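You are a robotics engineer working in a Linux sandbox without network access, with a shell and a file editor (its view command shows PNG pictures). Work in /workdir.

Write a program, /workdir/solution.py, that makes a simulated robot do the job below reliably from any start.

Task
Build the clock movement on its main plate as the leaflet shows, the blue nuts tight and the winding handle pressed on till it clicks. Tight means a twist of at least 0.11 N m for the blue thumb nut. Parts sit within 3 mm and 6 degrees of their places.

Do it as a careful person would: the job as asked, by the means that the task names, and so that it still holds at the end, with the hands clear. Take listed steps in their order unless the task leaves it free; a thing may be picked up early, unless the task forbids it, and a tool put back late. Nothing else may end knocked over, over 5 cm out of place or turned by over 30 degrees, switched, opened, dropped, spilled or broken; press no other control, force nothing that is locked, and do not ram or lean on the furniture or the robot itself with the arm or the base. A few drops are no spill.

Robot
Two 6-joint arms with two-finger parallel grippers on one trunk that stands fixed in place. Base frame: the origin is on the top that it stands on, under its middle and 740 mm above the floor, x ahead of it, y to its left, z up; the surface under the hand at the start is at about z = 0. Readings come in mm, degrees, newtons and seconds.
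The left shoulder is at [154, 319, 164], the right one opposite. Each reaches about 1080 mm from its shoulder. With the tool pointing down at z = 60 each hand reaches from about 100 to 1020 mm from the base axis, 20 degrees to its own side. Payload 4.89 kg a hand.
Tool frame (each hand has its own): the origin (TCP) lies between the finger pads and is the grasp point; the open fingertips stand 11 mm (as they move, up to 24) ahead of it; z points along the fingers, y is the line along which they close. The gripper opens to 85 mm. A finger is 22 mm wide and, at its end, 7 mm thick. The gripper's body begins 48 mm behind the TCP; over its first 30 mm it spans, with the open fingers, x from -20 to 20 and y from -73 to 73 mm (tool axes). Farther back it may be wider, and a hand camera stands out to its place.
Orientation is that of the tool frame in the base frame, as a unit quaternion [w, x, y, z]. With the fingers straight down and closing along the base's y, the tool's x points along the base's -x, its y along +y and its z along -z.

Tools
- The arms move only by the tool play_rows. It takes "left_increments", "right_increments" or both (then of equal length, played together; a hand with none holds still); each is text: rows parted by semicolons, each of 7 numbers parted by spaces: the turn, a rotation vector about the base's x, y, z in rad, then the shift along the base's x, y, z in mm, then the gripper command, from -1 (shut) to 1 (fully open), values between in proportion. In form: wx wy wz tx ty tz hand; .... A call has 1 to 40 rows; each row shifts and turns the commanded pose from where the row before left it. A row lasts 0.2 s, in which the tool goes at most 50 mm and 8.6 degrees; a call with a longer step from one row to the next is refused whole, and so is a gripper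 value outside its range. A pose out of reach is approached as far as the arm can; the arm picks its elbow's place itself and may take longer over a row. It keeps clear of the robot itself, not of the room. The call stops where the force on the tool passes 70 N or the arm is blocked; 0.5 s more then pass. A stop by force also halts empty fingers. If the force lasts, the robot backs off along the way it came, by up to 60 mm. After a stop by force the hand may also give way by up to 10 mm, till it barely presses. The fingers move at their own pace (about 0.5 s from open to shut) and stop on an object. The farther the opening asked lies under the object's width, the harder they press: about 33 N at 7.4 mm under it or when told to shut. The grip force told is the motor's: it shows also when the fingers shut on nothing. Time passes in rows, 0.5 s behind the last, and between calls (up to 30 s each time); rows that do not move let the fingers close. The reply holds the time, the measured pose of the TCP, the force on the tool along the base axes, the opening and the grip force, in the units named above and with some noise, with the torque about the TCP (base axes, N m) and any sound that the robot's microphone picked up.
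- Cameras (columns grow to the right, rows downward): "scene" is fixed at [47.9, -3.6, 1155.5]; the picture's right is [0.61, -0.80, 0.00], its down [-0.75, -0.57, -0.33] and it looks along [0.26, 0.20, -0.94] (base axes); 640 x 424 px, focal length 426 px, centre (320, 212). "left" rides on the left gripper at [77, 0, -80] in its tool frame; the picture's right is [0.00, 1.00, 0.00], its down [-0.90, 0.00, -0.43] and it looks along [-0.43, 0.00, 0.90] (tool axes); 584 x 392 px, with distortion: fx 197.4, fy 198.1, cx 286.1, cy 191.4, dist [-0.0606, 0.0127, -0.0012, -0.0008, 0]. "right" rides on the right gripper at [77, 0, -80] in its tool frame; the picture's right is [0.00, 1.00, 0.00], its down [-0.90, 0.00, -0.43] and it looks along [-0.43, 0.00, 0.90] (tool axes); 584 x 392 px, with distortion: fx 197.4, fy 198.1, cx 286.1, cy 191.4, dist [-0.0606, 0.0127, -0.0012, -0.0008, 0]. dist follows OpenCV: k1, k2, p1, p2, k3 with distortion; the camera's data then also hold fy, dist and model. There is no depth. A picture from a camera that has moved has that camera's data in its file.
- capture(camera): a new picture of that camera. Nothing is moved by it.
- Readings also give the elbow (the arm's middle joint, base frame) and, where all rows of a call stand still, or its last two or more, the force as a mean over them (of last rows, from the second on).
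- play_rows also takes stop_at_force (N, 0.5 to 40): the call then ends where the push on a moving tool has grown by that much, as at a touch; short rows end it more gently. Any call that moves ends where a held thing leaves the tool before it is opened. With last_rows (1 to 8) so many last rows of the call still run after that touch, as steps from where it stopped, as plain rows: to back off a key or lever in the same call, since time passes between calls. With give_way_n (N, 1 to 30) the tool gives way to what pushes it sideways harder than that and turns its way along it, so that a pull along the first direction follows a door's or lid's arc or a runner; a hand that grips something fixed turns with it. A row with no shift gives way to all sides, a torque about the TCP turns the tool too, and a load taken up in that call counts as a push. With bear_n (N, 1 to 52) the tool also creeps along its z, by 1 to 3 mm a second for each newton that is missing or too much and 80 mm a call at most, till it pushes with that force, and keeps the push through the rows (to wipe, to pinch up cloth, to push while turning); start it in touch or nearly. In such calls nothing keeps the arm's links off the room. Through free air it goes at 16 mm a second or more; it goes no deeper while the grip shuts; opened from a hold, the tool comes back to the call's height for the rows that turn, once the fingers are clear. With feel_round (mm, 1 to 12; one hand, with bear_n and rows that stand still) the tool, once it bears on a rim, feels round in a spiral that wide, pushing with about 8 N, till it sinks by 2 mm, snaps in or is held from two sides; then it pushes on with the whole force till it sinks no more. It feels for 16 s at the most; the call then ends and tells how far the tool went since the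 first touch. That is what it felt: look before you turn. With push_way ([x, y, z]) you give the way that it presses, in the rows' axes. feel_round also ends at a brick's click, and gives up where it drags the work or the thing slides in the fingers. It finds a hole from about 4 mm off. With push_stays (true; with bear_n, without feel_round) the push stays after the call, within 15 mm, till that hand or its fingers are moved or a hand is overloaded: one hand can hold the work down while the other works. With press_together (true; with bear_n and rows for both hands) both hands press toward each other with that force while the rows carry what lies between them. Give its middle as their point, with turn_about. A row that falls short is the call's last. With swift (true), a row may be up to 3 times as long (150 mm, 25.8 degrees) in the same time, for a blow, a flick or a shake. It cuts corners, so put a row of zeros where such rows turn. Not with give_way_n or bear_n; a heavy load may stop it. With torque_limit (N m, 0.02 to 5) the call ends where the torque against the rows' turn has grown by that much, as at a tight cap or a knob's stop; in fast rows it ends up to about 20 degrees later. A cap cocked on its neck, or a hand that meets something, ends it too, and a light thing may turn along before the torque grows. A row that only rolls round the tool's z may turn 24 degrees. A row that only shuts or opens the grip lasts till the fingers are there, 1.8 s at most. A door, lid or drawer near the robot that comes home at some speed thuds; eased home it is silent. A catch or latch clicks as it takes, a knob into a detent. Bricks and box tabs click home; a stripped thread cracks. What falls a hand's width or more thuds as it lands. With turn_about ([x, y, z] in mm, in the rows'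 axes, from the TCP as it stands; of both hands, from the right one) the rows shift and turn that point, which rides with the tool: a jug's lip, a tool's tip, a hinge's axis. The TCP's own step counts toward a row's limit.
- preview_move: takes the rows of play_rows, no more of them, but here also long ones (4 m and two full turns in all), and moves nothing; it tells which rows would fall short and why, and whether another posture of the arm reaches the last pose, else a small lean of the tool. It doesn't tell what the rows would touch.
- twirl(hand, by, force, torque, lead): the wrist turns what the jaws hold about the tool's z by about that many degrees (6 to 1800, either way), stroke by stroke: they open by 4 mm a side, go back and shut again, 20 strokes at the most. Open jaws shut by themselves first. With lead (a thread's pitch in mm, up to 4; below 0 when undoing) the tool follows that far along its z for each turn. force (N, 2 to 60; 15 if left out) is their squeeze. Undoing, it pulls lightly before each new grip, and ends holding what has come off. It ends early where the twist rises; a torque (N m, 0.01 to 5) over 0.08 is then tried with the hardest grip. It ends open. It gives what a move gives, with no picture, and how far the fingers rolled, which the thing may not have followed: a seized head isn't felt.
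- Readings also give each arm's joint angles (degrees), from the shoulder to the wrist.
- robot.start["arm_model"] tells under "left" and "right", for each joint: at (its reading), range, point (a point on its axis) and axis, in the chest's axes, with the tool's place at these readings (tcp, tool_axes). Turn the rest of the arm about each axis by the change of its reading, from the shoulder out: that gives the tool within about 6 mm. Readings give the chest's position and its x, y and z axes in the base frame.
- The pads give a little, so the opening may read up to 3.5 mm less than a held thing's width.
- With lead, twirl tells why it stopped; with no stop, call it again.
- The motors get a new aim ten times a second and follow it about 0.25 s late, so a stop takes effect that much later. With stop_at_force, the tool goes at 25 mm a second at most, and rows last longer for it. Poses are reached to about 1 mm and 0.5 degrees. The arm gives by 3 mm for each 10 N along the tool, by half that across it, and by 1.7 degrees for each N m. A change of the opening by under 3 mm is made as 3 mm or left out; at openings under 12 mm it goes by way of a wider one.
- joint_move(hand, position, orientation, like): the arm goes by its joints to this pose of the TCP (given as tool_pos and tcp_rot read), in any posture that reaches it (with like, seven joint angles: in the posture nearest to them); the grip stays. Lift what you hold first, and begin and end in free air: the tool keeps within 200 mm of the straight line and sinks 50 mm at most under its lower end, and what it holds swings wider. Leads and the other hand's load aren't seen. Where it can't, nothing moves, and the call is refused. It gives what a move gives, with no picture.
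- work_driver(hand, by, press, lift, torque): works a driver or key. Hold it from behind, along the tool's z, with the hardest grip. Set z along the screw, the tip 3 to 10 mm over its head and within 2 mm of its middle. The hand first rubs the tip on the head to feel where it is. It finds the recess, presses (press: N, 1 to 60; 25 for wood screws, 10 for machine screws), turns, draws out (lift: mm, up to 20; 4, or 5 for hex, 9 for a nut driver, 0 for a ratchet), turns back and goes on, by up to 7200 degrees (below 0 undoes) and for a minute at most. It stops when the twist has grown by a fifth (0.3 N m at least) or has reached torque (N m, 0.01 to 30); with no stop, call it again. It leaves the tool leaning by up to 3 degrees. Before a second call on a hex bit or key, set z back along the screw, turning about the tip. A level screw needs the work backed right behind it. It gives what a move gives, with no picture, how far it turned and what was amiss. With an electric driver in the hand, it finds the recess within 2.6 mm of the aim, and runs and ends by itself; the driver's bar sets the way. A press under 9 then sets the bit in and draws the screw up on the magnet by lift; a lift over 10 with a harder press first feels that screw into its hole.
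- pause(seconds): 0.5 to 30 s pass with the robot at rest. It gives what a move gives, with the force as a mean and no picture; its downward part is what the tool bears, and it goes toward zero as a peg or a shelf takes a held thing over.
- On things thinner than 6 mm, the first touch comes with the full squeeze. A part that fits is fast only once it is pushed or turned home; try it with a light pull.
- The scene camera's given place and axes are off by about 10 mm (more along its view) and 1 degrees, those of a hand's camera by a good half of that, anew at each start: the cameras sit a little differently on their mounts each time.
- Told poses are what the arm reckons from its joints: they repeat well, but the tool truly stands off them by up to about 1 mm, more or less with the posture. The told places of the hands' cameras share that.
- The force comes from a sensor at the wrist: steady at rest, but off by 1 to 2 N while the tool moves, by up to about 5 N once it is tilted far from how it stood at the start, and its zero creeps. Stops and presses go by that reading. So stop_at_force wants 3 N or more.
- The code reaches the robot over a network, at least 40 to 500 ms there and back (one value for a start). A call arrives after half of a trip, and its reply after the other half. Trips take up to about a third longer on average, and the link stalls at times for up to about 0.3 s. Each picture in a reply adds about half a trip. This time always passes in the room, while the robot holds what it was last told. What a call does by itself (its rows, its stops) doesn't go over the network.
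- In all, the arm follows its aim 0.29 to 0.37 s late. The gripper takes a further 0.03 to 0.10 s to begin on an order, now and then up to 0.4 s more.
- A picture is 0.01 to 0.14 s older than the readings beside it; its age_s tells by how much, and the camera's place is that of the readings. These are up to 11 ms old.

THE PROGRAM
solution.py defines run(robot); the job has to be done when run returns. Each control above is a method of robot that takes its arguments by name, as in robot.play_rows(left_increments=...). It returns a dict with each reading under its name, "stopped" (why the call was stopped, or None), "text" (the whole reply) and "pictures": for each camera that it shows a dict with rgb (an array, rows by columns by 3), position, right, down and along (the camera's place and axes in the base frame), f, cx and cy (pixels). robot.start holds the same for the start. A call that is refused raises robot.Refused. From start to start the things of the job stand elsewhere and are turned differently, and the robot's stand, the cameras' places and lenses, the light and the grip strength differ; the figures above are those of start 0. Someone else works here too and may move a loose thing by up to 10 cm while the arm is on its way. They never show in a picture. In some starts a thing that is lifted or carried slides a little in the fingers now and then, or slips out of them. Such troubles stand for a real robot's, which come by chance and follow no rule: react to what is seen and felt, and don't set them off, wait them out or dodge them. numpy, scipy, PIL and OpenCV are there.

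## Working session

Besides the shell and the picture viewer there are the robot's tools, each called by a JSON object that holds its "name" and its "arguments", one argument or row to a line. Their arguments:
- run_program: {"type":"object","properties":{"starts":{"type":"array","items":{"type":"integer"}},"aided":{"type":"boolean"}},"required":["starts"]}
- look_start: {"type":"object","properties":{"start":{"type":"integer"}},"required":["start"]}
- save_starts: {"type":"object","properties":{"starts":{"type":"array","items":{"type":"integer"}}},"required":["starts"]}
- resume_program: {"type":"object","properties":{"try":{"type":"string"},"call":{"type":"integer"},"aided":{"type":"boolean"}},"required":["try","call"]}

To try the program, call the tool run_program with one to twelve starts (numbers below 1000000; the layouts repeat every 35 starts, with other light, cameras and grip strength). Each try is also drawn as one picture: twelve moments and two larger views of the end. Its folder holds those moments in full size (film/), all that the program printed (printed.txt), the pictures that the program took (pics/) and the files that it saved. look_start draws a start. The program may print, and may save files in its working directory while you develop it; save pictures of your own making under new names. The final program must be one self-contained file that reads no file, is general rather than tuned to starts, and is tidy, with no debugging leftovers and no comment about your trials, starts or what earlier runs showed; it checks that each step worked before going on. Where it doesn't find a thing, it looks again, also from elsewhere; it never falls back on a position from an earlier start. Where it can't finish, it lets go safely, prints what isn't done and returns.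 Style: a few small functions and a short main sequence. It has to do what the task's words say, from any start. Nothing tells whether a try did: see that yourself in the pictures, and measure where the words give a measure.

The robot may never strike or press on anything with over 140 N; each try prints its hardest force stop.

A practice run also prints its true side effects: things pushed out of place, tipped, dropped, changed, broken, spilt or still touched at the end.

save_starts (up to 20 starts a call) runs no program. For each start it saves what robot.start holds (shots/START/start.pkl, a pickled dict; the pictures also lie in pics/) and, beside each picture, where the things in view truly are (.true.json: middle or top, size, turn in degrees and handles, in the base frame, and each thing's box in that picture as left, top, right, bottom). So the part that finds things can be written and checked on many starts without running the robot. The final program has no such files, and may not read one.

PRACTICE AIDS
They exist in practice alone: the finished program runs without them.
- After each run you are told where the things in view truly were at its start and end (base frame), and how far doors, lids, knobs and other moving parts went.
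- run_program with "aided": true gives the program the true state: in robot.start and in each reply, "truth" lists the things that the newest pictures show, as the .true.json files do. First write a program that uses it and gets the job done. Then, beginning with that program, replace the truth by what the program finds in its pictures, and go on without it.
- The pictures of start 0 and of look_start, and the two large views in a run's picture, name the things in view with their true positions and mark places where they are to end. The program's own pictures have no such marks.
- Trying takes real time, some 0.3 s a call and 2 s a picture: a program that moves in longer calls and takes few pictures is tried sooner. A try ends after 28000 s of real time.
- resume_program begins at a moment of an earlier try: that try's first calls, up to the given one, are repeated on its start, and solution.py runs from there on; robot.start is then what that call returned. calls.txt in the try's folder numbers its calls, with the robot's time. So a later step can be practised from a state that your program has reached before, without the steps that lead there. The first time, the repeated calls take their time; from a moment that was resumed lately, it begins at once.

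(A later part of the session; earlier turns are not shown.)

```bash
cd /workdir; cat src/35_vision*
```

```text
# ---------------------------------------------------------------- seeing

# Each material's shades: their weight, and mean and spread of log(R/G), log(B/G) and log(G / the bench's G).
SHADES = [(MAT, 1.5, (-0.185, -0.21, -0.1), (0.02, 0.025, 0.3)),
          (WOOD, 1.0, (0.2, -0.33, 0.05), (0.02, 0.03, 0.2)),
          (WOOD, 0.3, (0.28, -0.45, -0.3), (0.03, 0.045, 0.25)),
          (WOOD, 0.15, (0.08, -0.29, 0.15), (0.07, 0.03, 0.2)),
          (WOOD, 0.15, (0.16, -0.4, -0.6), (0.12, 0.09, 0.3)),
          (BRASS, 0.35, (0.2, -0.69, -0.1), (0.03, 0.06, 0.25)),
          (BRASS, 0.15, (0.41, -1.17, -0.5), (0.04, 0.12, 0.35)),
          (BRASS, 0.45, (0.19, -0.86, -0.5), (0.1, 0.16, 0.3)),
          (BRASS, 0.07, (0.05, -0.36, 0.3), (0.05, 0.18, 0.2)),
          (COPPER, 0.6, (0.38, -0.5, -0.35), (0.05, 0.06, 0.3)),
          (COPPER, 0.3, (0.24, -0.36, -0.2), (0.08, 0.07, 0.3)),
          (COPPER, 0.1, (0.02, -0.12, 0.4), (0.03, 0.09, 0.15)),
          (STEEL, 0.5, (0, -0.02, -0.1), (0.025, 0.03, 0.5)),
          (STEEL, 0.5, (0.08, -0.22, -0.6), (0.13, 0.14, 0.35)),
          (BLUE, 0.5, (-0.47, 0.57, -0.9), (0.07, 0.06, 0.45)),
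          (BLUE, 0.5, (-0.22, 0.33, -0.9), (0.17, 0.17, 0.45))]


class View:
    """A hand camera's picture. The hand's mount corrects the camera's told place."""

    def __init__(self, picture, hand):
        self.hand, self.fingers = hand, placed(gripper(hand.width)[:-2], hand.pose + -hand.offset)
        axes = np.array([picture["right"], picture["down"], picture["along"]], float).T
        self.told = Pose(picture["position"], Rotation.from_matrix(axes).as_matrix())
        self.focal = np.array([picture["f"], picture.get("fy", picture["f"])])
        self.centre = np.array([picture["cx"], picture["cy"]])
        self.lens = np.array(picture.get("dist", np.zeros(5)), float)
        self.rgb = np.array(picture["rgb"], np.uint8)
        self.size = np.array(self.rgb.shape[1::-1])

    @property
    def pose(self):
        return self.told @ self.hand.mount + self.hand.offset

    def project(self, points):
        q = self.pose.local(points)
        depth = np.maximum(q[..., 2], 1e-3)
        x, y = np.clip(q[..., 0] / depth, -2, 2), np.clip(q[..., 1] / depth, -2, 2)
        k1, k2, p1, p2, k3 = self.lens
        r2 = x * x + y * y
        gain = 1 + r2 * (k1 + r2 * (k2 + r2 * k3))
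        bent = [x * gain + 2 * p1 * x * y + p2 * (r2 + 2 * x * x), y * gain + 2 * p2 * x * y + p1 * (r2 + 2 * y * y)]
        return np.stack(bent, -1) * self.focal + self.centre

    def rays(self, pixels):
        matrix = np.r_[np.c_[np.diag(self.focal), self.centre], [[0, 0, 1]]]
        flat = cv2.undistortPointsIter(np.reshape(pixels, (-1, 1, 2)).astype(float), matrix, self.lens, None, None,
                                       (cv2.TERM_CRITERIA_COUNT, 12, 0))[:, 0]
        return (np.c_[flat, np.ones(len(flat))] @ self.pose.R.T).reshape(*np.shape(pixels)[:-1], 3)

    def holds(self, pixels, border=3):
        return ((pixels > border) & (pixels < self.size - 1 - border)).all(-1)

    @property
    def own_hand(self):
        return placed(self.fingers, Pose(self.hand.offset))

    def finger_mask(self):
        return np.uint8(self.silhouette(self.own_hand, 3))

    def slopes(self):
        """Gradients of brightness and of two colour differences, in hundredths."""
        mix = np.array([[0.33, 0.34, 0.33], [0.9, -0.9, 0], [0.45, 0.45, -0.9]], np.float32)
        image = cv2.GaussianBlur(np.float32(self.rgb) ** 0.7 @ mix.T, (0, 0), 0.6)
        return [np.int16(cv2.Scharr(image, -1, *order, scale=100 / 32)) for order in ((1, 0), (0, 1))]

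    def contrast(self, pixels, normals):
        dx, dy = (sample(slope, pixels, cv2.INTER_CUBIC) / 100 for slope in self.slopes)
        return np.linalg.norm(dx * normals[..., :1] + dy * normals[..., 1:], axis=-1)

    def chances(self):
        """The chance of each material at each pixel, in percent. The bench shows the camera's tint and exposure."""
        r, g, b = cv2.split(np.log(cv2.GaussianBlur(np.float32(self.rgb), (0, 0), 0.6) + 4))
        shades = np.dstack([r - g, b - g, g])
        errors = np.vstack([shades[g > 4] - np.float32(mean) for _, _, mean, _ in SHADES[:2]])
        errors = errors[np.abs(errors[:, :2]).max(1) < 0.1]
        shades = cv2.split(shades - (np.median(errors, axis=0) if len(errors) > 500 else np.float32([0, 0, 5])))
        density = np.full((6, *g.shape), 0.005, np.float32)
        for material, weight, mean, spread in SHADES:
            off = sum(np.square((shade - m) / s) for shade, m, s in zip(shades, mean, spread))
            density[material] += (1 + off / 8) ** -5.5 * float(weight / 14.4 / np.prod(spread))
        wood, mat = (cv2.blur(share, (41, 41)) for share in density[WOOD:] / density.sum(0))
        density[WOOD] *= np.clip(2.5 * wood / (wood + mat + 1e-3), 0.3, 1) ** 3
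        return np.uint8(np.dstack(100.5 * density / density.sum(0)))

    def evidence(self):
        """Log odds, in hundredths, for each material of the kit against the bench, where nothing explains it yet."""
        chances = np.float32(self.chances)
        return np.int16(100 * np.log((chances[..., :WOOD] + 10) / (chances[..., WOOD:].sum(-1, keepdims=True) + 10)))

    def dark_marks(self):
        """By what share each pixel is darker than its close surroundings."""
        red = np.float32(self.rgb[..., 0])
        return cv2.GaussianBlur(1 - red / (cv2.morphologyEx(red, cv2.MORPH_CLOSE, np.ones((9, 9))) + 1), (0, 0), 0.8)

    def silhouette(self, solids, grow):
        """The pixels that the solids cover, holes filled."""
        mask = np.zeros(self.rgb.shape[:2], np.uint8)
        for solid in solids:
            points = Solid(solid.pose, solid.half + grow, None, solid.is_round).skin(max(8, solid.half.max() / 8))
            seen = self.pose.local(points)
            points = points[(np.abs(seen[:, :2]) < (2.2, 1.6) * seen[:, 2:]).all(1)]
            if len(points):
                cv2.fillConvexPoly(mask, cv2.convexHull(np.int32(self.project(points).round())), 1)
        return mask > 0

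    def explain(self, solids, grow=1.5):
        """Takes away the evidence that known things account for."""
        self.evidence[self.silhouette(solids, grow)] = 0

    def explain_grey(self, solids):
        """Lets grey count as background where these solids are, so that parts still show against them."""
        mask = self.silhouette(solids, 2)
        self.evidence[mask] -= np.maximum(self.evidence[mask][:, [STEEL]], 0)


def sample(image, pixels, how=cv2.INTER_LINEAR):
    """The image at a 2-D array of pixel places."""
    return cv2.remap(image, np.float32(pixels), None, how)


def visible_edges(view, solids, screens=(), spacing=1.5):
    """Edge points of the solids that show in the view, with their pixels and normals in the picture."""
    eye = view.pose.p
    outlines = [solid.outline(eye, spacing) for solid in solids]
    points, tangents = (np.vstack(column) for column in zip(*outlines))
    owner = np.concatenate([np.full(len(own), i) for i, (own, _) in enumerate(outlines)])
    colour = np.array([solid.colour for solid in solids])[owner]
    pixels = view.project(points)
    shown = view.holds(pixels)
    for i, solid in enumerate(solids):
        shown &= solid.entry(eye, points - eye, -0.15) > 1
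        shown &= (owner == i) | (colour != solid.colour) | (solid.distance(points + 0.3 * unit(points - eye)) > -0.05)
    for solid in (*view.own_hand, *screens):
        shown &= solid.entry(eye, points - eye, 0.8) > 1
    along = view.project(points + 0.1 * tangents) - pixels
    return points[shown], pixels[shown], unit(along[shown, ::-1] * [1, -1])


def edge_offsets(view, pixels, normals, reach):
    """How far the picture's nearest strong edge lies from each point along its normal, and its weight."""
    steps = np.arange(-reach - 0.5, reach + 0.6, 0.5)
    profile = view.contrast(pixels[:, None] + steps[:, None] * normals[:, None], normals[:, None])
    before, here, after = profile[:, :-2], profile[:, 1:-1], profile[:, 2:]
    merit = (here > before) * (here >= after) * np.sqrt(here) * np.exp(-(steps[1:-1] / reach) ** 2)
    best = np.arange(len(pixels)), merit.argmax(1)
    before, here, after = before[best], here[best], after[best]
    fine = np.clip(0.25 * (after - before) / np.maximum(2 * here - before - after, 1e-6), -0.25, 0.25)
    return steps[1:-1][best[1]] + fine, (merit[best] > 0) * here ** 2 / (here ** 2 + 0.6)


def edge_equations(view, solids, origin, reach, screens, spacing):
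    """Rows (effect of a pose step about origin), pixel offsets and weights for one view."""
    points, pixels, normals = visible_edges(view, solids, screens, spacing)
    if len(points) == 0:
        return np.zeros((0, 6)), np.zeros(0), np.zeros(0)
    pull = np.stack([((view.project(points + 0.1 * e) - pixels) * normals).sum(1) * 10 for e in np.eye(3)], 1)
    return np.c_[pull, np.cross(points - origin, pull)], *edge_offsets(view, pixels, normals, reach)


def robust_step(rows, offsets, weights, reach, slack, strayed):
    """The step that best explains the offsets, while the total change stays near its slack."""
    step, prior = np.zeros(rows.shape[1]), 1 / np.square(slack)
    for scale in (reach, reach / 2, reach / 3.5, reach / 3.5):
        w = weights / (1 + ((offsets - rows @ step) / scale) ** 2) ** 2
        step = np.linalg.solve(rows.T * w @ rows + np.diag(prior), rows.T * w @ offsets - prior * strayed)
    return step


def fit_edges(shape, pose, views, slack, reaches=(4, 3, 2, 1.5, 1.5), screens=(), spacing=1.5, axes=np.eye(3)):
    """Moves the shape onto the views' edges; slack is how freely (mm, rad), along and about the axes."""
    start, basis = pose, np.kron(np.eye(2), axes)
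    for reach in reaches:
        solids = placed(shape, pose)
        equations = [edge_equations(view, solids, pose.p, reach, screens, spacing) for view in views]
        rows, offsets, weights = (np.concatenate(column) for column in zip(*equations))
        pose = pose.nudged(basis @ robust_step(rows @ basis, offsets, weights, reach, slack, start.step_to(pose) @ basis))
    return pose


def edge_support(shape, pose, views, screens=(), spacing=1.5):
    """The share of the shape's visible edges that the views bear out."""
    found = [edge_equations(view, placed(shape, pose), pose.p, 2, screens, spacing)[1:] for view in views]
    offsets, weights = (np.concatenate(column) for column in zip(*found))
    return float((weights * np.exp(-(offsets / 0.9) ** 2)).sum() / (len(offsets) + 5))


def picture_shift(view, solids, reach):
    """The pixel shift that lays the solids' edges best on the picture's."""
    _, pixels, normals = visible_edges(view, solids, spacing=3)
    shifts = np.array(list(itertools.product(range(-reach, reach + 1), repeat=2)))
    if len(pixels) == 0:
        return np.zeros(2)
    strength = view.contrast(pixels[::2, None] + shifts, normals[::2, None])
    return shifts[(strength / (strength + 2)).sum(0).argmax()]


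def align(hand, plate, views, reaches):
    """Moves the camera's mount and the plate's pose together onto the edges; returns the latter."""
    slack = np.array([30, 30, 0.02, 0.004, 0.004, 0.2, 8, 8, 8, 0.02, 0.02, 0.02])
    for reach in reaches:
        solids, equations = placed(PLATE, plate), []
        for view in views:
            rows, offsets, weights = edge_equations(view, solids, view.pose.p, reach, (), 3)
            if reach > 6:
                offsets = visible_edges(view, solids, spacing=3)[2] @ picture_shift(view, solids, reach)
                weights = np.full(len(offsets), 0.1)
            on_plate = np.c_[rows[:, :3], rows[:, 3:] + np.cross(view.pose.p - plate.p, rows[:, :3])]
            on_mount = -np.c_[rows[:, :3] @ view.told.R, rows[:, 3:] @ view.told.R]
            equations.append((np.c_[on_plate, on_mount], offsets, weights / 10))
        strayed = np.r_[0, 0, plate.p[2], Pose().step_to(Pose(R=swing(UP, plate.axis)))[3:], np.zeros(6)]
        step = robust_step(*(np.concatenate(column) for column in zip(*equations)), reach, slack, strayed)
        plate, hand.mount = plate.nudged(step[:6]), hand.mount.nudged(step[6:])
    return plate


def calibrate(hand, plate, views):
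    """Finds the hand camera's true mount; returns the plate's pose as that hand sees it."""
    found = []
    for depth in (0, -8, 8, -16, 16, -24, 24):
        hand.mount = Pose((0, 0, depth))
        pose = align(hand, plate, views, (18, 8, 5, 4, 3, 2, 2))
        found.append((edge_support(PLATE, pose, views, spacing=3), pose, hand.mount))
        if found[-1][0] > 0.58:
            break
    _, pose, hand.mount = max(found, key=lambda item: item[0])
    return align(hand, pose, views, (2, 2, 1.5, 1.5, 1.5))


def ground_plan(view, points):
    """The likeliest material at a 2-D array of points; -1 where they are out of view."""
    pixels = view.project(points)
    materials = sample(np.uint8(view.chances.argmax(-1)), pixels, cv2.INTER_NEAREST)
    return np.where(view.holds(pixels), materials.astype(int), -1)


def spot_plate(view):
    """The plate's rough pose, as a grey oblong with the mat all round it, or None."""
    x, y = np.meshgrid(np.arange(-600, 600, 3), np.arange(-450, 450, 3))
    found = []
    for yaw in range(-120, -59, 3):
        ground = Pose((*view.pose.p[:2], 0), turn(UP, yaw))
        plan = ground_plan(view, ground(np.dstack([x, y, 0 * x + 12])))
        inner, whole, rim = (cv2.boxFilter(np.float32(plan == material), -1, size, normalize=False)
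                             for material, size in ((STEEL, (75, 47)), (MAT, (75, 47)), (MAT, (85, 57))))
        merit = (inner - whole) / (75 * 47) + (rim - whole) / (85 * 57 - 75 * 47)
        best = np.unravel_index(merit.argmax(), merit.shape)
        found.append((merit[best], Pose(ground((x[best], y[best], 0)), ground.R)))
    merit, pose = max(found, key=lambda item: item[0])
    return pose if merit > 1.15 else None
```

```bash
cd /workdir; cat src/37_search*
```

```text
# ---------------------------------------------------------------- finding the parts

TILE, SLIDE, FAR = 24, 10, 220.0


def sphere(count):
    """Directions spread evenly, from the top down."""
    z, a = 1 - (2 * np.arange(count) + 1) / count, 2.39996 * np.arange(count)
    return np.c_[np.sqrt(1 - z * z) * np.cos(a), np.sqrt(1 - z * z) * np.sin(a), z]


class Kind:
    """A kind of part: its shape, the ways it may lie, and small pictures of it from any side."""

    def __init__(self, name):
        self.name, self.shape = name, SHAPES[name]
        self.skin = skin(self.shape, 2.5)
        self.is_flat, self.is_round = name in HOLES, name not in (*HOLES, "fork", "handle")
        self.middle = (self.skin.min(0) + self.skin.max(0)) / 2
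        self.radius = np.linalg.norm(self.skin - self.middle, axis=1).max()
        self.step = 2 * self.radius / TILE
        self.colours = sorted({solid.colour for solid in self.shape})
        most = 0 if self.is_flat else 95 if name == "pillar" else 180
        axes = [UP] + [axis for axis in sphere(130 if self.is_round else 80) if 12 < angle(axis, UP) < most]
        spins = [0] if self.is_round else range(0, 180 if name == "handle" else 360, 8 if self.is_flat else 30)
        self.ways = np.array([swing(UP, axis) @ turn(UP, spin) for axis in axes for spin in spins])
        self.heights = -((self.skin - self.middle) @ self.ways[:, 2].T).min(0)

    @functools.cache
    def tile(self, key):
        """How much of each cell each colour covers, with the part's z and x axes along these in the camera's axes."""
        axes = frame(key[:3], key[3:] or (0.3, 0.91, 0.1))
        u, v = np.meshgrid(*[(np.arange(2 * TILE) - TILE + 0.5) * self.step / 2] * 2)
        colours = paint(self.shape, self.middle - FAR * axes[2], np.dstack([u, v, 0 * u + FAR]) @ axes)
        return np.uint8([(colours == colour).reshape(TILE, 2, TILE, 2).sum((1, 3)) for colour in self.colours]).ravel()

    def tiles(self, camera, ways):
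        seen = camera.T @ ways
        keys = seen[..., 2] if self.is_round else np.c_[seen[..., 2], seen[..., 0]]
        keys = np.round(keys * (7 if self.is_round or self.is_flat else 3)).astype(int)
        return np.float32([self.tile(tuple(key)) for key in keys.tolist()]) / 4


KINDS = {name: Kind(name) for name in SHAPES}


def paint(solids, eye, rays, screens=()):
    """The colour that each ray meets first."""
    nearest, colours = np.min([solid.entry(eye, rays) for solid in screens], axis=0, initial=np.inf), NOTHING
    for solid in solids:
        depth = solid.entry(eye, rays)
        nearest, colours = np.minimum(nearest, depth), np.where(depth < nearest, solid.colour, colours)
    return colours


def window(view, centre, count, step, screens=()):
    """A camera turned to the centre, a square of points that faces it there, and the evidence at these."""
    camera = Pose(view.pose.p, frame(centre - view.pose.p, UP))
    u, v = np.meshgrid(*[(np.arange(count) - count / 2 + 0.5) * step] * 2)
    points = centre + np.dstack([u, v]) @ camera.R[:, :2].T
    evidence = sample(view.evidence, view.project(points)) / np.float32(100)
    for solid in screens:
        hidden = solid.entry(camera.p, points - camera.p) < 1
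        evidence[hidden] = np.maximum(evidence[hidden], 0)
    return camera, points, np.dstack([evidence, 0.8 * np.maximum(evidence[..., STEEL], 0)])


def best_views(views, point, screens, count=6):
    """The nearest views, from different places, in which nothing hides the point."""
    chosen = []
    for view in sorted(views, key=lambda view: np.linalg.norm(view.pose.p - point)):
        eye = view.pose.p
        if (len(chosen) < count and view.pose.local(point)[2] > 30 and view.holds(view.project(point), 12)
                and all(np.linalg.norm(eye - other.pose.p) > 25 for other in chosen)
                and all(solid.entry(eye, point - eye, 1) > 1 for solid in (*view.own_hand, *screens))):
            chosen.append(view)
    return chosen


def guesses(kind, place, floors, views, screens):
    """Poses near the place in which the kind's colours agree with the views, each with its score, best first."""
    shifts = np.array(list(itertools.product(range(-6, 7), range(-6, 7)))) * kind.step
    middles = np.array([(*(place[:2] + shift), floor) for shift in shifts for floor in floors], np.float32)
    middles = middles + np.float32(kind.heights[:, None, None] * UP)
    centre, total = np.r_[place[:2], np.mean(floors) + kind.heights.mean()], 0
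    for view in views:
        camera, _, evidence = window(view, centre, 2 * (TILE + 2 * SLIDE), kind.step / 2, screens)
        evidence = cv2.resize(evidence, None, fx=0.5, fy=0.5, interpolation=cv2.INTER_AREA)[..., kind.colours]
        cuts = np.lib.stride_tricks.sliding_window_view(evidence, (TILE, TILE), (0, 1))
        scores = kind.tiles(camera.R, kind.ways) @ cuts.reshape((2 * SLIDE + 1) ** 2, -1).T
        seen = np.float32(middles - camera.p) @ np.float32(camera.R)
        cells = seen[..., :2] / seen[..., 2:] * np.linalg.norm(centre - camera.p) / kind.step
        cells = np.clip(cells + SLIDE + 0.5, 0, 2 * SLIDE).astype(int)
        total = total + np.take_along_axis(scores, cells[..., 1] * (2 * SLIDE + 1) + cells[..., 0], 1)
    scores, spots = total.max(1) * kind.step ** 2 / len(views), total.argmax(1)
    for i in np.argsort(-scores):
        pose = Pose(middles[i, spots[i]] - kind.ways[i] @ kind.middle, kind.ways[i])
        if all(solid.distance(pose(kind.skin[::7])).min() > -4 for solid in screens):
            yield scores[i], pose


class Part:
    """A part of the kit where it is believed to be."""

    def __init__(self, kind, pose):
        self.kind, self.pose = kind, pose
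        self.score = self.purity = self.support = 0.0
        self.views, self.screens = [], []

    @property
    def solids(self):
        return placed(self.kind.shape, self.pose)

    @property
    def middle(self):
        return self.pose(self.kind.middle)

    @property
    def bottom(self):
        return self.pose(self.kind.skin)[:, 2].min()

    def judge(self, views, screens):
        """Notes the evidence that the part accounts for, in all and per area, and how well its edges agree."""
        kind, solids, score, area = self.kind, self.solids, 0.0, 50
        for view in views:
            camera, points, evidence = window(view, self.middle, 64, kind.radius / 30)
            colours = paint(solids, camera.p, points - camera.p, screens)
            found = np.take_along_axis(evidence, colours[..., None], 2)[colours != NOTHING]
            score, area = score + found.sum(), area + np.count_nonzero(found)
        self.score, self.purity = score * (kind.radius / 30) ** 2 / len(views), score / area
        self.support = edge_support(kind.shape, self.pose, views, screens)
        self.views, self.screens = views, screens
        return self

    def is_plain(self):
        return self.is_upright and self.kind.name != "fork" and self.support > (0.62 if self.kind.name == "barrel" else 0.53)

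    def is_real(self, least):
        return self.support > least and self.purity > 0.4 and self.score > 70

    @property
    def merit(self):
        likely = 1.15 if self.is_upright else 1 if self.pose.tilt < 125 else 0.8
        return self.score * self.support * likely * np.interp(self.bottom, (-5, -2), (0.5, 1))

    @property
    def is_upright(self):
        return self.pose.tilt < 1

    def fit(self, views, screens, reaches=(4, 3, 2, 1.5, 1.5)):
        """Lays the part on the views' edges, and stands it upright where that fits as well."""
        kind = self.kind
        shape, pose = placed(kind.shape, Pose(-kind.middle)), Pose(self.middle, self.pose.R)
        pose = fit_edges(shape, pose, views, (6, 6, 4, 0.25, 0.25, 0.25), reaches, screens)
        if kind.name == "pillar" and pose.tilt > 90:
            pose = pose @ Pose(R=DOWN)
        if pose.tilt < (3 if kind.is_flat else 130 / kind.radius):
            level = Pose(pose.p, swing(pose.axis, UP) @ pose.R)
            level = fit_edges(shape, level, views, (3, 3, 3, 1e-5, 1e-5, 0.2), (2, 1.5), screens)
            if edge_support(shape, level, views, screens) > edge_support(shape, pose, views, screens) - 0.04:
                pose = level
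        self.pose = pose @ Pose(-kind.middle)
        return self.judge(views, screens)

    def polished(self):
        """The best fit among those that start from small changes of this one."""
        best, kind, pivot = self, self.kind, Pose(self.kind.skin.mean(0))
        for size, first, spins in ((14, 0, (30, 120)), (7, 30, (8, 120))):
            ways, start = [heading(first + a) for a in range(0, 360, 60)], best.pose @ pivot
            if kind.is_flat:
                start = Pose(start.p, frame(UP, start.R[:, 0]))
                changes = [Pose(size / 2 * way, turn(UP, sign * size / 4)) for way in ways for sign in (-1, 1)]
            else:
                changes = [Pose(R=turn(way, size)) for way in ways]
                changes += [Pose(R=turn(UP, sign * spin)) for spin in spins for sign in (-1, 1) if not kind.is_round]
            fits = [Part(kind, start @ change @ pivot.inverse()).fit(self.views, self.screens, (6, 4, 3, 2, 1.5, 1.5))
                    for change in changes]
            best = max([best] + fits, key=lambda part: part.support * part.merit)
        return best


def distinct(kind, scored, count):
    """The first of the guesses that differ clearly in their turn, and the first upright one."""
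    chosen, columns = [], slice(2 if kind.is_round else 0, 3)
    for score, pose in scored:
        if len(chosen) < count and all((pose.R * other.R)[:, columns].sum(0).min() < 0.8 for _, other in chosen):
            chosen.append((score, pose))
        elif pose.axis[2] == 1 and all(other.axis[2] < 1 for _, other in chosen):
            chosen.insert(1, (score, pose))
    return chosen


def identify(kinds, place, views, screens):
    """A list with the part of one of these kinds that the views most likely show near the place, if any."""
    floors = (PLATE_TOP,) if screens and distance(screens, np.r_[place[:2], 24]) < 0 else (0, 7)
    options = {kind: distinct(kind, guesses(kind, place, (*floors, 18) if kind.is_flat else floors, views, screens),
                              30 if kind.name == "nut" else 6) for kind in kinds}
    firsts = sorted(((score, kind, pose) for kind in kinds for score, pose in options[kind][:2] if score > 40),
                    key=lambda trial: -trial[0])
    parts = [Part(kind, pose).fit(views, screens) for score, kind, pose in firsts[:4] if score > 0.5 * firsts[0][0]]
    best = max(parts, key=lambda part: part.merit, default=None)
    if best and best.support > 0.22 and not (best.is_upright and best.support > 0.52):
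        parts += [Part(best.kind, pose).fit(views, screens) for _, pose in options[best.kind][1:]]
        best = max(parts, key=lambda part: part.merit).fit(views, screens)
        best = best.polished() if best.score > 400 and best.support < 0.48 else best
    return [best] if best else []


def hot_spots(views, grid):
    """Places over the grid of floor points where the views agree on something unexplained, strongest first."""
    total, count = np.zeros((2, 4, *grid.shape[:2]), np.float32)
    for view in views:
        strongest = np.float32(view.evidence.max(-1))
        heat, known = (cv2.GaussianBlur(image, (0, 0), 2.5)
                       for image in (np.maximum(strongest, 0) / 230, np.float32(strongest != 0)))
        for level, height in enumerate((6, 16, 27, 38)):
            points = grid + height * UP
            pixels, weight = view.project(points), np.exp(-np.sum((points - view.pose.p) ** 2, -1) / 300 ** 2)
            total[level] += weight * sample(heat, pixels)
            count[level] += weight * sample(known, pixels)
    heat = total / (count + 0.25)
    top = heat.max(0)
    rows, columns = np.nonzero((top == ndimage.maximum_filter(top, 7)) & (top > 0.2))
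    spots = grid[rows, columns] + np.take((6, 16, 27, 38), heat.argmax(0)[rows, columns])[:, None] * UP
    return list(spots[np.argsort(-top[rows, columns])])


def discover(wanted, views, grid, screens, hunches=()):
    """Those of the wanted kinds (a list with repeats) that the views show over the grid or near the hunches."""
    wanted, found = list(wanted), []

    def around(point):
        return best_views(views, point, screens), [solid for solid in screens if solid.distance(point) < 80]

    for least in (0.48, 0.36):
        candidates = [Part(part.kind, part.pose).fit(*around(part.middle)) for part in hunches
                      if part.kind in wanted and around(part.middle)[0]]
        for spot in hot_spots(views, grid)[:10 + 2 * len(wanted)] if wanted else ():
            sure = [solid for part in candidates if part.support > 0.5 and part.purity > 0.5 for solid in part.solids]
            if len(around(spot)[0]) > 1 and not (sure and distance(sure, spot) < 12):
                candidates += identify(set(wanted), spot, *around(spot))
        for part in sorted(candidates, key=lambda part: -part.merit):
            if part.kind in wanted and part.judge(part.views, part.screens).is_real(least):
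                wanted.remove(part.kind)
                found.append(part if part.is_plain() else part.polished())
                for view in views:
                    view.explain(found[-1].solids)
    return found


def nearness(view, points, reach):
    """A weight for a 2-D array of points that fades with distance, and is nil where the view does not show them."""
    pixels = view.project(points)
    shown = view.holds(pixels) & (sample(view.finger_mask, pixels) == 0)
    return shown * np.exp(-np.sum((points - view.pose.p) ** 2, -1) / reach ** 2)


def spot_leaflet(plate, views):
    """The pose of the leaflet's foot, where the bench beyond the plate gives way to paper, which is bluer."""
    x, y = np.meshgrid(np.arange(-360, 361, 4), np.arange(205, 281, 1.5))
    found = []
    for yaw in np.arange(-4, 4.1, 0.5):
        ground = plate @ Pose(R=turn(UP, yaw))
        points = ground(np.dstack([x, y, 0 * x]))
        total, seen = 0, 1e-9
        for view in views:
            colours, weight = sample(view.rgb, view.project(points)) + 4.0, nearness(view, points, 120)
            total, seen = total + weight * np.minimum(colours[..., 2] / colours[..., 1], 1), seen + weight
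        merit = cv2.filter2D(total / seen, -1, np.outer(np.repeat((-1.0, 1.0), 4), np.ones(105)))
        best = np.unravel_index(merit.argmax(), merit.shape)
        found.append((merit[best], ground @ Pose((x[best], y[best] - 1, 0))))
    return max(found, key=lambda item: item[0])[1]


class Floor:
    """The bench round the plate: the boards on it, their pegs, and how much bare room there is round each place."""

    def __init__(self, plate, views):
        self.corner = Pose(plate((-420, -305, 0)) * (1, 1, 0), frame(UP, plate.R[:, 0]))
        x, y = np.meshgrid(np.arange(0, 1045, 3), np.arange(0, 735, 3))
        self.grid = self.corner(np.dstack([x, y, 0 * x]))
        mat, wood, marks, seen = np.zeros((4, *x.shape))
        for view in views:
            plan, pixels = ground_plan(view, self.grid + 4 * UP), view.project(self.grid + 14 * UP)
            weight = nearness(view, self.grid + 4 * UP, 200)
            mat, wood, seen = mat + weight * (plan == MAT), wood + weight * (plan == WOOD), seen + weight
            marks += weight * np.sqrt(sample(view.dark_marks(), pixels))
        marks /= seen + 0.05
        on_mat = (x < 870) & (y < 527) & (np.abs(plate.local(self.grid)[..., :2]) > (115, 74)).any(-1)
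        self.boards = self.oblongs(on_mat & (wood > mat))
        pegs = self.grid[(marks == ndimage.maximum_filter(marks, 9)) & (marks > 0.3)]
        self.pegs = [drum(6, 0, 19, at=peg[:2]) for peg in pegs if self.inside(peg) > 12]
        bare = on_mat & (mat + wood > 0.6 * seen + 0.01) & (marks < 0.27) & (np.abs(self.inside(self.grid)) > 3)
        self.room = 3 * ndimage.distance_transform_edt(np.pad(bare, 1))[1:-1, 1:-1]

    def oblongs(self, mask):
        """A block for each large patch of the mask."""
        mask, disc = np.uint8(ndimage.binary_fill_holes(mask)), cv2.getStructuringElement(cv2.MORPH_ELLIPSE, (13, 13))
        patches, count = ndimage.label(cv2.morphologyEx(mask, cv2.MORPH_OPEN, disc))
        blocks = []
        for k in range(count):
            points = self.grid[mask & cv2.dilate(np.uint8(patches == k + 1), np.ones((7, 7))) > 0]
            spans = {yaw: np.percentile(points @ turn(UP, yaw), (2, 98), axis=0) for yaw in np.arange(0, 90, 0.5)}
            yaw = min(spans, key=lambda yaw: np.prod((spans[yaw][1] - spans[yaw][0])[:2]))
            x, y, _ = (spans[yaw].mean(0) + (spans[yaw] - spans[yaw].mean(0)) / 0.96).T
            blocks.append(block(x, y, (-100, BOARD_TOP)).moved(Pose(R=turn(UP, yaw))))
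        return blocks

    def inside(self, points):
        """How far the points lie inside a board's outline; negative outside."""
        return -np.min([board.distance(points * (1, 1, 0) - 46 * UP) for board in self.boards], axis=0, initial=99)

    def gap(self, points, margin):
        """How high the points are over the bench or a board, which counts as wider by the margin."""
        return points[..., 2] - np.interp(self.inside(points) + margin, (-1, 1), (0, BOARD_TOP))

    def around(self, centre, reach):
        column, row = np.int32(self.corner.local(centre)[:2] / 3)
        rows, columns = (np.unique(np.clip(np.arange(k - reach // 3, k + reach // 3), 0, n - 1))
                         for k, n in zip((row, column), self.room.shape))
        return self.grid[np.ix_(rows, columns)]
```

```bash
cd /workdir; cat src/40_arm* src/50_cell* src/55_survey*
```

```text
# ---------------------------------------------------------------- the arms

UPPER_ARM, FOREARM, WRIST_LINK, HAND_LENGTH = 425.0, 392.0, 100.0, 242.0
SHOULDER_OFFSET, WRIST_OFFSET = 138.0, 134.0
STILL = [np.zeros(6)] * 2
READY, RAISED, PARKED = (0, 400, 620, 90, 90, 0), (20, 380, 880, 90, 90, 0), (90, 280, 935, 90, 90, 0)


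class Linkage:
    """One arm's geometry. A posture is (azimuth, wrist radius, wrist height, pitch, lean, roll)."""

    def __init__(self, start, side):
        self.foot = np.add(start["arm_model"][side]["point"][0], start["chest position"])
        self.mirror = np.array([1.0, -np.sign(self.foot[1]), 1.0])

    def plane(self, azimuth):
        return heading(azimuth) * self.mirror, heading(azimuth + 90) * self.mirror

    def posture(self, tool):
        wrist = tool.p - HAND_LENGTH * tool.axis - self.foot
        x, y, z = (wrist * self.mirror)
        radius = np.sqrt(max(x * x + y * y - WRIST_OFFSET ** 2, 0))
        azimuth = np.degrees(np.arctan2(y, x) - np.arctan2(WRIST_OFFSET, radius))
        out, side = self.plane(azimuth)
        pitch = np.degrees(np.arctan2(tool.axis @ out, -tool.axis[2]))
        link = np.cos(np.radians(pitch)) * out + np.sin(np.radians(pitch)) * UP
        roll = np.degrees(np.arctan2(tool.R[:, 1] @ link, -tool.R[:, 0] @ link))
        return np.array([azimuth, radius, z + self.foot[2], 90 - pitch, angle(tool.axis, side), roll])

    def tool(self, posture):
        azimuth, radius, height, pitch, lean, roll = posture
        out, side = self.plane(azimuth)
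        pitch, lean, roll = np.radians([pitch, lean, roll])
        link = np.sin(pitch) * out + np.cos(pitch) * UP
        z = np.cos(lean) * side + np.sin(lean) * (np.cos(pitch) * out - np.sin(pitch) * UP)
        x = -np.cos(roll) * link + np.sin(roll) * np.cross(z, -link)
        wrist = self.foot + radius * out + WRIST_OFFSET * side + (height - self.foot[2]) * UP
        return Pose(wrist + HAND_LENGTH * z, np.c_[x, np.cross(z, x), z])

    def links(self, posture, spare=12):
        """Balls (x, y, z, radius) that cover the arm, or None where the posture is too near its limits."""
        azimuth, radius, height, pitch, lean, roll = posture
        out, side = self.plane(azimuth)
        r = radius - WRIST_LINK * np.sin(np.radians(pitch))
        h = height - self.foot[2] - WRIST_LINK * np.cos(np.radians(pitch))
        bend = (r * r + h * h - UPPER_ARM ** 2 - FOREARM ** 2) / (2 * UPPER_ARM * FOREARM)
        if min(180 - abs(roll), radius - 168, 177 - abs(azimuth), 77 - abs(lean - 90), 500 * (0.994 - abs(bend))) < spare:
            return None
        bend = np.arccos(np.clip(bend, -1, 1))
        lift = np.arctan2(r, h) - np.arctan2(FOREARM * np.sin(bend), UPPER_ARM + FOREARM * np.cos(bend))
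        elbow = self.foot + UPPER_ARM * (np.sin(lift) * out + np.cos(lift) * UP)
        knuckle = self.foot + r * out + h * UP
        tool = self.tool(posture)
        wrist = tool.p - HAND_LENGTH * tool.axis
        chain = [(self.foot + SHOULDER_OFFSET * side, 62), (elbow + SHOULDER_OFFSET * side, 68), (elbow, 72),
                 (knuckle + 30 * unit(knuckle - elbow), 55), (knuckle + WRIST_OFFSET * side, 55), (wrist, 55),
                 (tool.p - 120 * tool.axis, 45)]
        return np.vstack([np.linspace(np.r_[a], np.r_[b], 6) for a, b in zip(chain, chain[1:])])

    def arc(self, start, goal, pace=49.0):
        """Tool poses from start to goal, swinging round the arm's foot."""
        a, b = self.posture(start), self.posture(goal)
        count = 1
        while True:
            poses = [self.tool(posture) for posture in np.linspace(a, b, count + 1)]
            for pose, z in zip(poses, np.linspace(start.p[2], goal.p[2], count + 1)):
                pose.p[2] = z
            steps = np.array([p.step_to(q) for p, q in zip(poses, poses[1:])])
            excess = (np.linalg.norm(steps.reshape(-1, 2, 3), axis=2) / (pace, 0.147)).max()
            if excess <= 1:
                return poses
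            count = max(count + 1, int(count * excess))


def row_text(steps, grip):
    return "; ".join(" ".join(f"{v:.5f}" for v in (*step[3:], *step[:3], grip)) for step in steps)


class Hand:
    """One arm with its gripper and camera.

    The offset brings its readings into line with the other arm's; the load is the part last taken, in the tool's frame.
    """

    def __init__(self, robot, side):
        self.robot, self.side = robot, side
        self.linkage = Linkage(robot.start, side)
        self.reply = robot.start
        self.opening, self.load = 85.0, None
        self.mount, self.offset = Pose(), np.zeros(3)

    def reading(self, name):
        return np.array(self.reply[f"{self.side}_{name}"])

    @property
    def pose(self):
        w, x, y, z = self.reading("tcp_rot")
        return Pose(self.reading("tool_pos") + self.offset, Rotation.from_quat([x, y, z, w]).as_matrix())

    @property
    def width(self):
        return float(self.reading("grip_width"))

    @property
    def push(self):
        """The upward force on the tool."""
        return float(self.reading("ft_force")[2])

    def play(self, steps, **options):
        """Plays the steps; tells whether something stopped them."""
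        for i in range(0, len(steps), 40):
            rows = {f"{self.side}_increments": row_text(steps[i:i + 40], self.opening / 42.5 - 1)}
            try:
                self.reply = self.robot.play_rows(**rows, **options)
            except self.robot.Refused as refusal:
                raise Trouble(f"a move was refused: {refusal}") from refusal
            if self.reply["stopped"]:
                return True
        return False

    def allows(self, poses):
        """Whether the arm can go through these poses without meeting the robot."""
        poses = [poses[i] for i in np.unique(np.linspace(0, len(poses) - 1, 41).round().astype(int))]
        rows = row_text([a.step_to(b) for a, b in zip(poses, poses[1:])], self.opening / 42.5 - 1)
        try:
            return "every row is in reach" in self.robot.preview_move(**{f"{self.side}_increments": rows})["text"]
        except self.robot.Refused:
            return False

    def look(self):
        return View(self.robot.capture(camera=self.side)["pictures"][self.side], self)

    def follow(self, poses, rest=1, **options):
        return self.play([a.step_to(b) for a, b in zip(poses, poses[1:])] + [np.zeros(6)] * rest, **options)

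    def slide(self, goal, pace=45.0, **options):
        return self.follow(line(self.pose, goal, pace), **options)

    def settle(self, goal):
        """Corrects the pose till the readings agree with the goal."""
        for _ in range(5):
            if self.slide(goal, 10, rest=2):
                raise Trouble(f"the hand was stopped: {self.reply['stopped']}")
            error = self.pose.step_to(goal)
            if np.linalg.norm(error[:2]) < 0.35 and abs(error[2]) < 1 and np.linalg.norm(error[3:]) < 0.005:
                return

    def lower(self, height, slowly=7.0, force=4.0):
        """Goes straight down, the last stretch slowly, and tells whether it met something.

        A touch well above the height is only believed when it comes again.
        """
        free = self.push
        while True:
            start = self.pose
            drop = max(start.p[2] - height, 0.0)
            depths = [d for d in range(int(drop) + 1) if d % 4 == 0 or not 3 < d < drop - slowly] + [drop]
            if not self.follow([start + UP * -depth for depth in depths], rest=2, stop_at_force=force):
                return False
            self.ease_off(free)
            if self.pose.p[2] > start.p[2] - 1.5 or self.pose.p[2] < height + 4.5:
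                return True

    def ease_off(self, free):
        for _ in range(5):
            if self.push - free > 1.5:
                self.play([np.r_[0, 0, 0.2 + 0.25 * (self.push - free), 0, 0, 0], *STILL])

    def lift(self, height, pace=8.0):
        if self.slide(self.pose + height * UP, pace):
            raise Trouble(f"the lift was cut short: {self.reply['stopped']}")

    @property
    def holds(self):
        return self.opening == 0 and self.width > 1.2

    def grip(self, opening):
        self.opening = min(opening, 85.0)
        self.play(STILL)


def line(start, goal, pace=45.0):
    step = start.step_to(goal)
    count = int(max(1, np.ceil(np.linalg.norm(step[:3]) / pace), np.ceil(np.linalg.norm(step[3:]) / 0.148)))
    return [start.nudged(step * k / count) for k in range(count + 1)]
# ---------------------------------------------------------------- getting about

TRAVEL = 170.0
STAND = [drum(106, 0, 40), block((-50, 50), (-30, 30), (40, 105)),
         bar((-20, 0, 100), (-140, 0, 1000), 44, 44, normal=unit((15, 0, 2)))]


def easel(foot, half_width):
    return block((-half_width, half_width), (0, 300), (-150, 0)).moved(foot @ Pose(R=turn(AHEAD, 60)))


def furniture(plate):
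    """The two walls, the neighbouring kit, the bench's edge, and the room within which the two leaflets stand."""
    return placed([block((628, 1500), (-1500, 1500), (0, 2000)), block((-1500, 1500), (436, 1500), (0, 2000)),
                   block((-1000, -425), (-120, 230), (0, 100)), block((-600, 600), (-900, -308), (-2, 0)),
                   easel(Pose((-660, 238, 0)), 240), easel(Pose((0, 235, 0)), 250)], plate)


@functools.cache
def hand_skin(opening):
    """Points on the fingers' ends, and sparser ones on the rest of the hand."""
    solids = gripper(opening)
    return skin(solids[:4], 2.5), skin(solids[4:], 7)


def raised(pose, height=TRAVEL):
    return pose + UP * max(0.0, height - pose.p[2])


def viewpoints(target, height, yaw, tilt=0.0):
    """Tool poses from which the camera sees the target, those nearest to the wish first."""
    choices = itertools.product(range(-180, 180, 20), (0, -0.5, 0.5, -1, 1, -1.6, 1.6), (0, 25, 60, 110, 180))
    for swerve, aside, extra in sorted(choices, key=lambda c: abs(c[0]) / 50 + abs(c[1]) * 1.5 + c[2] / 50):
        axes = downward(yaw + swerve, -tilt)
        far = height + extra
        yield Pose(target + axes @ (0.4 * (far + 80) - 77, aside * far, -far), axes)


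class Cell:
    """Both hands, of which one works while the other is parked, and all they must keep clear of."""

    def __init__(self, robot):
        self.hands = Hand(robot, "left"), Hand(robot, "right")
        self.hand = self.hands[1]
        self.body = STAND + [drum(156, 0, 235, at=hand.linkage.foot[:2]) for hand in self.hands]
        self.plate = self.floor = self.last_seen = None
        self.furniture, self.main_plate = [], []
        self.parts, self.built, self.failures = [], [], []

    def set_plate(self, plate):
        self.plate, self.furniture, self.main_plate = plate, furniture(plate), placed(PLATE, plate)

    def spread(self):
        """Brings each arm to its own side, first the one that stands farther in."""
        for self.hand in sorted(self.hands, key=lambda hand: -hand.linkage.posture(hand.pose)[0]):
            self.go(self.hand.linkage.tool(READY))
        self.hand = self.hands[1]

    def park(self):
        if not all(self.go(self.hand.linkage.tool(posture)) for posture in (RAISED, PARKED)):
            raise Trouble(f"the {self.hand.side} arm could not be parked")

    def use(self, hand):
        if hand is not self.hand:
            self.park()
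            self.hand = hand

    def by_ease(self, point):
        """The hands, the one that works more easily at this point first."""
        return sorted(self.hands, key=lambda hand: abs(np.linalg.norm((point - hand.linkage.foot)[:2]) - 540))

    def obstacles(self, but=None):
        parts = [solid for part in self.parts + self.built if part is not but for solid in part.solids]
        return self.main_plate + parts + (self.floor.pegs if self.floor else [])

    def arm_fits(self, hand, tool, obstacles=(), spare=12):
        links = hand.linkage.links(hand.linkage.posture(tool), spare)
        if links is None:
            return False
        centres, radii = links[:, :3], links[:, 3]
        return (all((solid.distance(centres) > radii + spare).all() for solid in self.furniture)
                and all((solid.distance(centres) > radii + 6).all() for solid in nearby(obstacles, centres, 70))
                and (centres[:, 2] > radii + 15).all())

    def clearance(self, hand, tool, opening, obstacles, rises=(0,)):
        """How far the hand stays from everything at this pose and so far above it; negative where it cannot be."""
        fingers, rest = (tool(points) for points in hand_skin(round(opening)))
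        if rest[:, 2].min() < 13 or not self.arm_fits(hand, tool, obstacles):
            return -1.0
        fixed = self.furniture + self.body
        return min(gap(np.vstack([fingers + rise * UP for rise in rises]), obstacles), gap(rest, obstacles, 19) - 4,
                   gap(fingers, fixed, 17) - 2, gap(rest, fixed, 22) - 7)

    def skim(self, poses):
        """The poses at the least heights at which the hand and its load pass well over everything on the bench."""
        load = self.hand.load
        points = np.vstack([load.pose(load.kind.skin), *hand_skin(round(self.hand.width))])[::5]
        bounds, heights = np.array([solid.bounds for solid in self.obstacles()]), []
        for pose in poses:
            places = pose(points)[:, None]
            over = ((places[..., :2] > bounds[:, :2] - 18) & (places[..., :2] < bounds[:, 3:5] + 18)).all(-1)
            heights.append(pose.p[2] + 12 + (np.where(over, bounds[:, 5], 12) - places[..., 2]).max())
        return [Pose((*pose.p[:2], z), pose.R) for pose, z in zip(poses, ndimage.maximum_filter1d(heights, 3))]

    def crossings(self, goal):
        """Ways across to over the goal. A load is kept low where that can be done, so that it cannot fall far."""
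        hand, obstacles = self.hand, self.obstacles()
        start, end = raised(hand.pose), raised(goal)
        if hand.holds:
            low = self.skim(hand.linkage.arc(start, end, 25))
            if all(self.clearance(hand, pose, hand.width, obstacles) > 0.5 for pose in low):
                yield low
        azimuth, radius, *_, roll = (hand.linkage.posture(start) + hand.linkage.posture(end)) / 2
        detours = [hand.linkage.tool((min(azimuth, most), max(radius, 400), height, 90, 90, roll))
                   for most in (35, 10) for height in (450, 600, 800)]
        spare = 12 if self.arm_fits(hand, start) else -3
        for stops in [(start, end)] + [(start, detour, end) for detour in detours]:
            across = [pose for a, b in zip(stops, stops[1:]) for pose in hand.linkage.arc(a, b)[1:]]
            if all(self.arm_fits(hand, pose, spare=spare) for pose in across):
                yield [start, *across]

    def route(self, goal, onward=()):
        """Poses that lead up, over and down to the goal, from where the onward ones can follow; or None."""
        for across in self.crossings(goal):
            stops = [self.hand.pose, *across, goal]
            poses = stops[:1] + [pose for a, b in zip(stops, stops[1:]) for pose in line(a, b, 49.5)[1:]]
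            if self.hand.allows([*poses, *onward]):
                return poses
        return None

    def go(self, goal, onward=()):
        """Moves there if there is a way; tells whether there was."""
        poses = self.route(goal, onward)
        if poses and (self.hand.follow(poses) or np.linalg.norm(self.hand.pose.p - goal.p) > 6):
            raise Trouble(f"the way was cut short: {self.hand.reply['stopped']}")
        return poses is not None

    def look_at(self, target, height, yaw, tilt=0.0):
        """A list with one picture of the target, empty if the working hand finds no viewpoint."""
        hand, obstacles = self.hand, self.obstacles()
        free = (pose for pose in viewpoints(target, height, yaw, tilt)
                if self.clearance(hand, pose, max(hand.opening, hand.width), obstacles) > 12)
        return [hand.look()] if any(self.go(pose) for pose in itertools.islice(free, 8)) else []
# ---------------------------------------------------------------- looking round


def find_plate(cell):
    for x, y, yaw in ((260, -100, 0), (330, 50, 180), (300, -280, 90), (300, 250, 0)):
        for view in cell.look_at(np.array([x + 70.0, y, 0]), 320, yaw):
            plate = spot_plate(view)
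            if plate:
                return plate
    raise Trouble("the main plate was not found")


def measure_plate(cell):
    """Calibrates the working hand's camera on the plate; returns the plate's pose for that hand, and the pictures."""
    views = []
    for height in (100, 125, 80):
        for x, y, yaw, tilt in ((-45, 0, -80, 0), (0, 0, -30, 25), (45, 10, 0, 0), (-45, -10, 30, 0),
                                (45, 0, 80, 0), (0, 0, 120, 25), (0, 0, 170, 0)):
            views += cell.look_at(cell.plate((x, y, PLATE_TOP)), height, yaw, tilt)
        if len(views) > 3:
            plate = calibrate(cell.hand, cell.plate, views)
            if edge_support(PLATE, plate, views, spacing=3) > 0.45:
                return plate, views
    raise Trouble(f"the {cell.hand.side} camera could not be set on the main plate")


def bench_views(cell, columns=(-330, -200, -70, 70, 240), rows=(-170, 10, 180)):
    """Pictures of those stretches of the bench that lie handier for the working hand than for the other."""
    views = []
    for row, y in enumerate(rows):
        for column, x in enumerate(columns[::1 if row % 2 else -1]):
            target = cell.plate((x, y, 0))
            if cell.by_ease(target)[0] is cell.hand:
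                views += cell.look_at(target, 140, (0, 90, 170, -90)[(column + 2 * row) % 4])
    return views


def missing(cell):
    """The kinds, with repeats, that are neither built in nor known to lie anywhere."""
    known = collections.Counter(part.kind for part in cell.parts + cell.built)
    return list((collections.Counter(KINDS[name] for name, *_ in STEPS) - known).elements())


def take_stock(cell, views, grid, hunches=()):
    """Looks for the missing parts in the views, and for the hunches anew; brings the list of parts up to date."""
    cell.parts = [Part(part.kind, part.pose) for part in cell.parts if part not in hunches]
    loose, built = ([solid for part in parts for solid in part.solids] for parts in (cell.parts, cell.built))
    grey = [solid for solid in cell.main_plate if solid.colour == STEEL]
    coloured = [solid for solid in cell.main_plate if solid.colour != STEEL]
    for view in views:
        view.explain_grey(grey + cell.furniture[-2:])
        view.explain(coloured + view.own_hand + cell.furniture[:-2] + cell.body, 2.5)
        view.explain(loose + built)
    found = discover(missing(cell), views, grid, cell.main_plate[1:3] + built + cell.body + cell.furniture[-1:], hunches)
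    cell.parts += found
    return found


def inspect(cell, place, height=65, yaws=(-110, 0, 110), hunches=()):
    """Takes a close look round the place; returns the parts found there afresh."""
    views = [view for yaw in yaws for view in cell.look_at(place, height, yaw)]
    hunches = [*hunches, *(part for part in cell.parts if np.linalg.norm((part.middle - place)[:2]) < 45)]
    return take_stock(cell, views, cell.floor.around(place, 150), hunches) if len(views) > 1 else []


def follow_up(cell, views, count):
    """While parts are missing, looks closely at what the views show but nothing explains."""
    looked = []
    for spot in hot_spots(views, cell.floor.grid) if missing(cell) else ():
        is_new = distance(cell.furniture, spot) > 0 and all(np.linalg.norm(spot - other) > 50 for other in looked)
        if missing(cell) and len(looked) < count and is_new:
            cell.use(cell.by_ease(spot)[0])
            inspect(cell, spot)
            looked.append(spot)


def survey(cell):
    """Finds the plate, sets both cameras on it, and finds the boards and the parts."""
    left, right = cell.hands
    cell.spread()
    cell.use(left)
    cell.set_plate(find_plate(cell))
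    plate, views = measure_plate(cell)
    cell.set_plate(plate)
    views += bench_views(cell)
    cell.use(right)
    plate, more = measure_plate(cell)
    right.offset = cell.plate.p - plate.p
    views += more + bench_views(cell)
    cell.floor = Floor(cell.plate, views)
    cell.furniture[-1] = easel(spot_leaflet(cell.plate, views), 215)
    take_stock(cell, views, cell.floor.grid)
    cell.floor.pegs = [peg for peg in cell.floor.pegs
                       if all(distance(part.solids, peg.pose.p + 5 * UP) > 12 for part in cell.parts)]
    follow_up(cell, views, 5)


def locate(cell, kind):
    """The loose parts of this kind. While none is known, it searches the whole bench from new places."""
    for shift in (0, 50):
        if all(part.kind is not kind for part in cell.parts):
            views = []
            for hand in sorted(cell.hands, key=lambda hand: hand is not cell.hand):
                cell.use(hand)
                views += bench_views(cell, range(shift - 370, 600, 150), range(shift - 250, 300, 160))
            take_stock(cell, views, cell.floor.grid, cell.parts)
            follow_up(cell, views, 8)
    return [part for part in cell.parts if part.kind is kind]
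```

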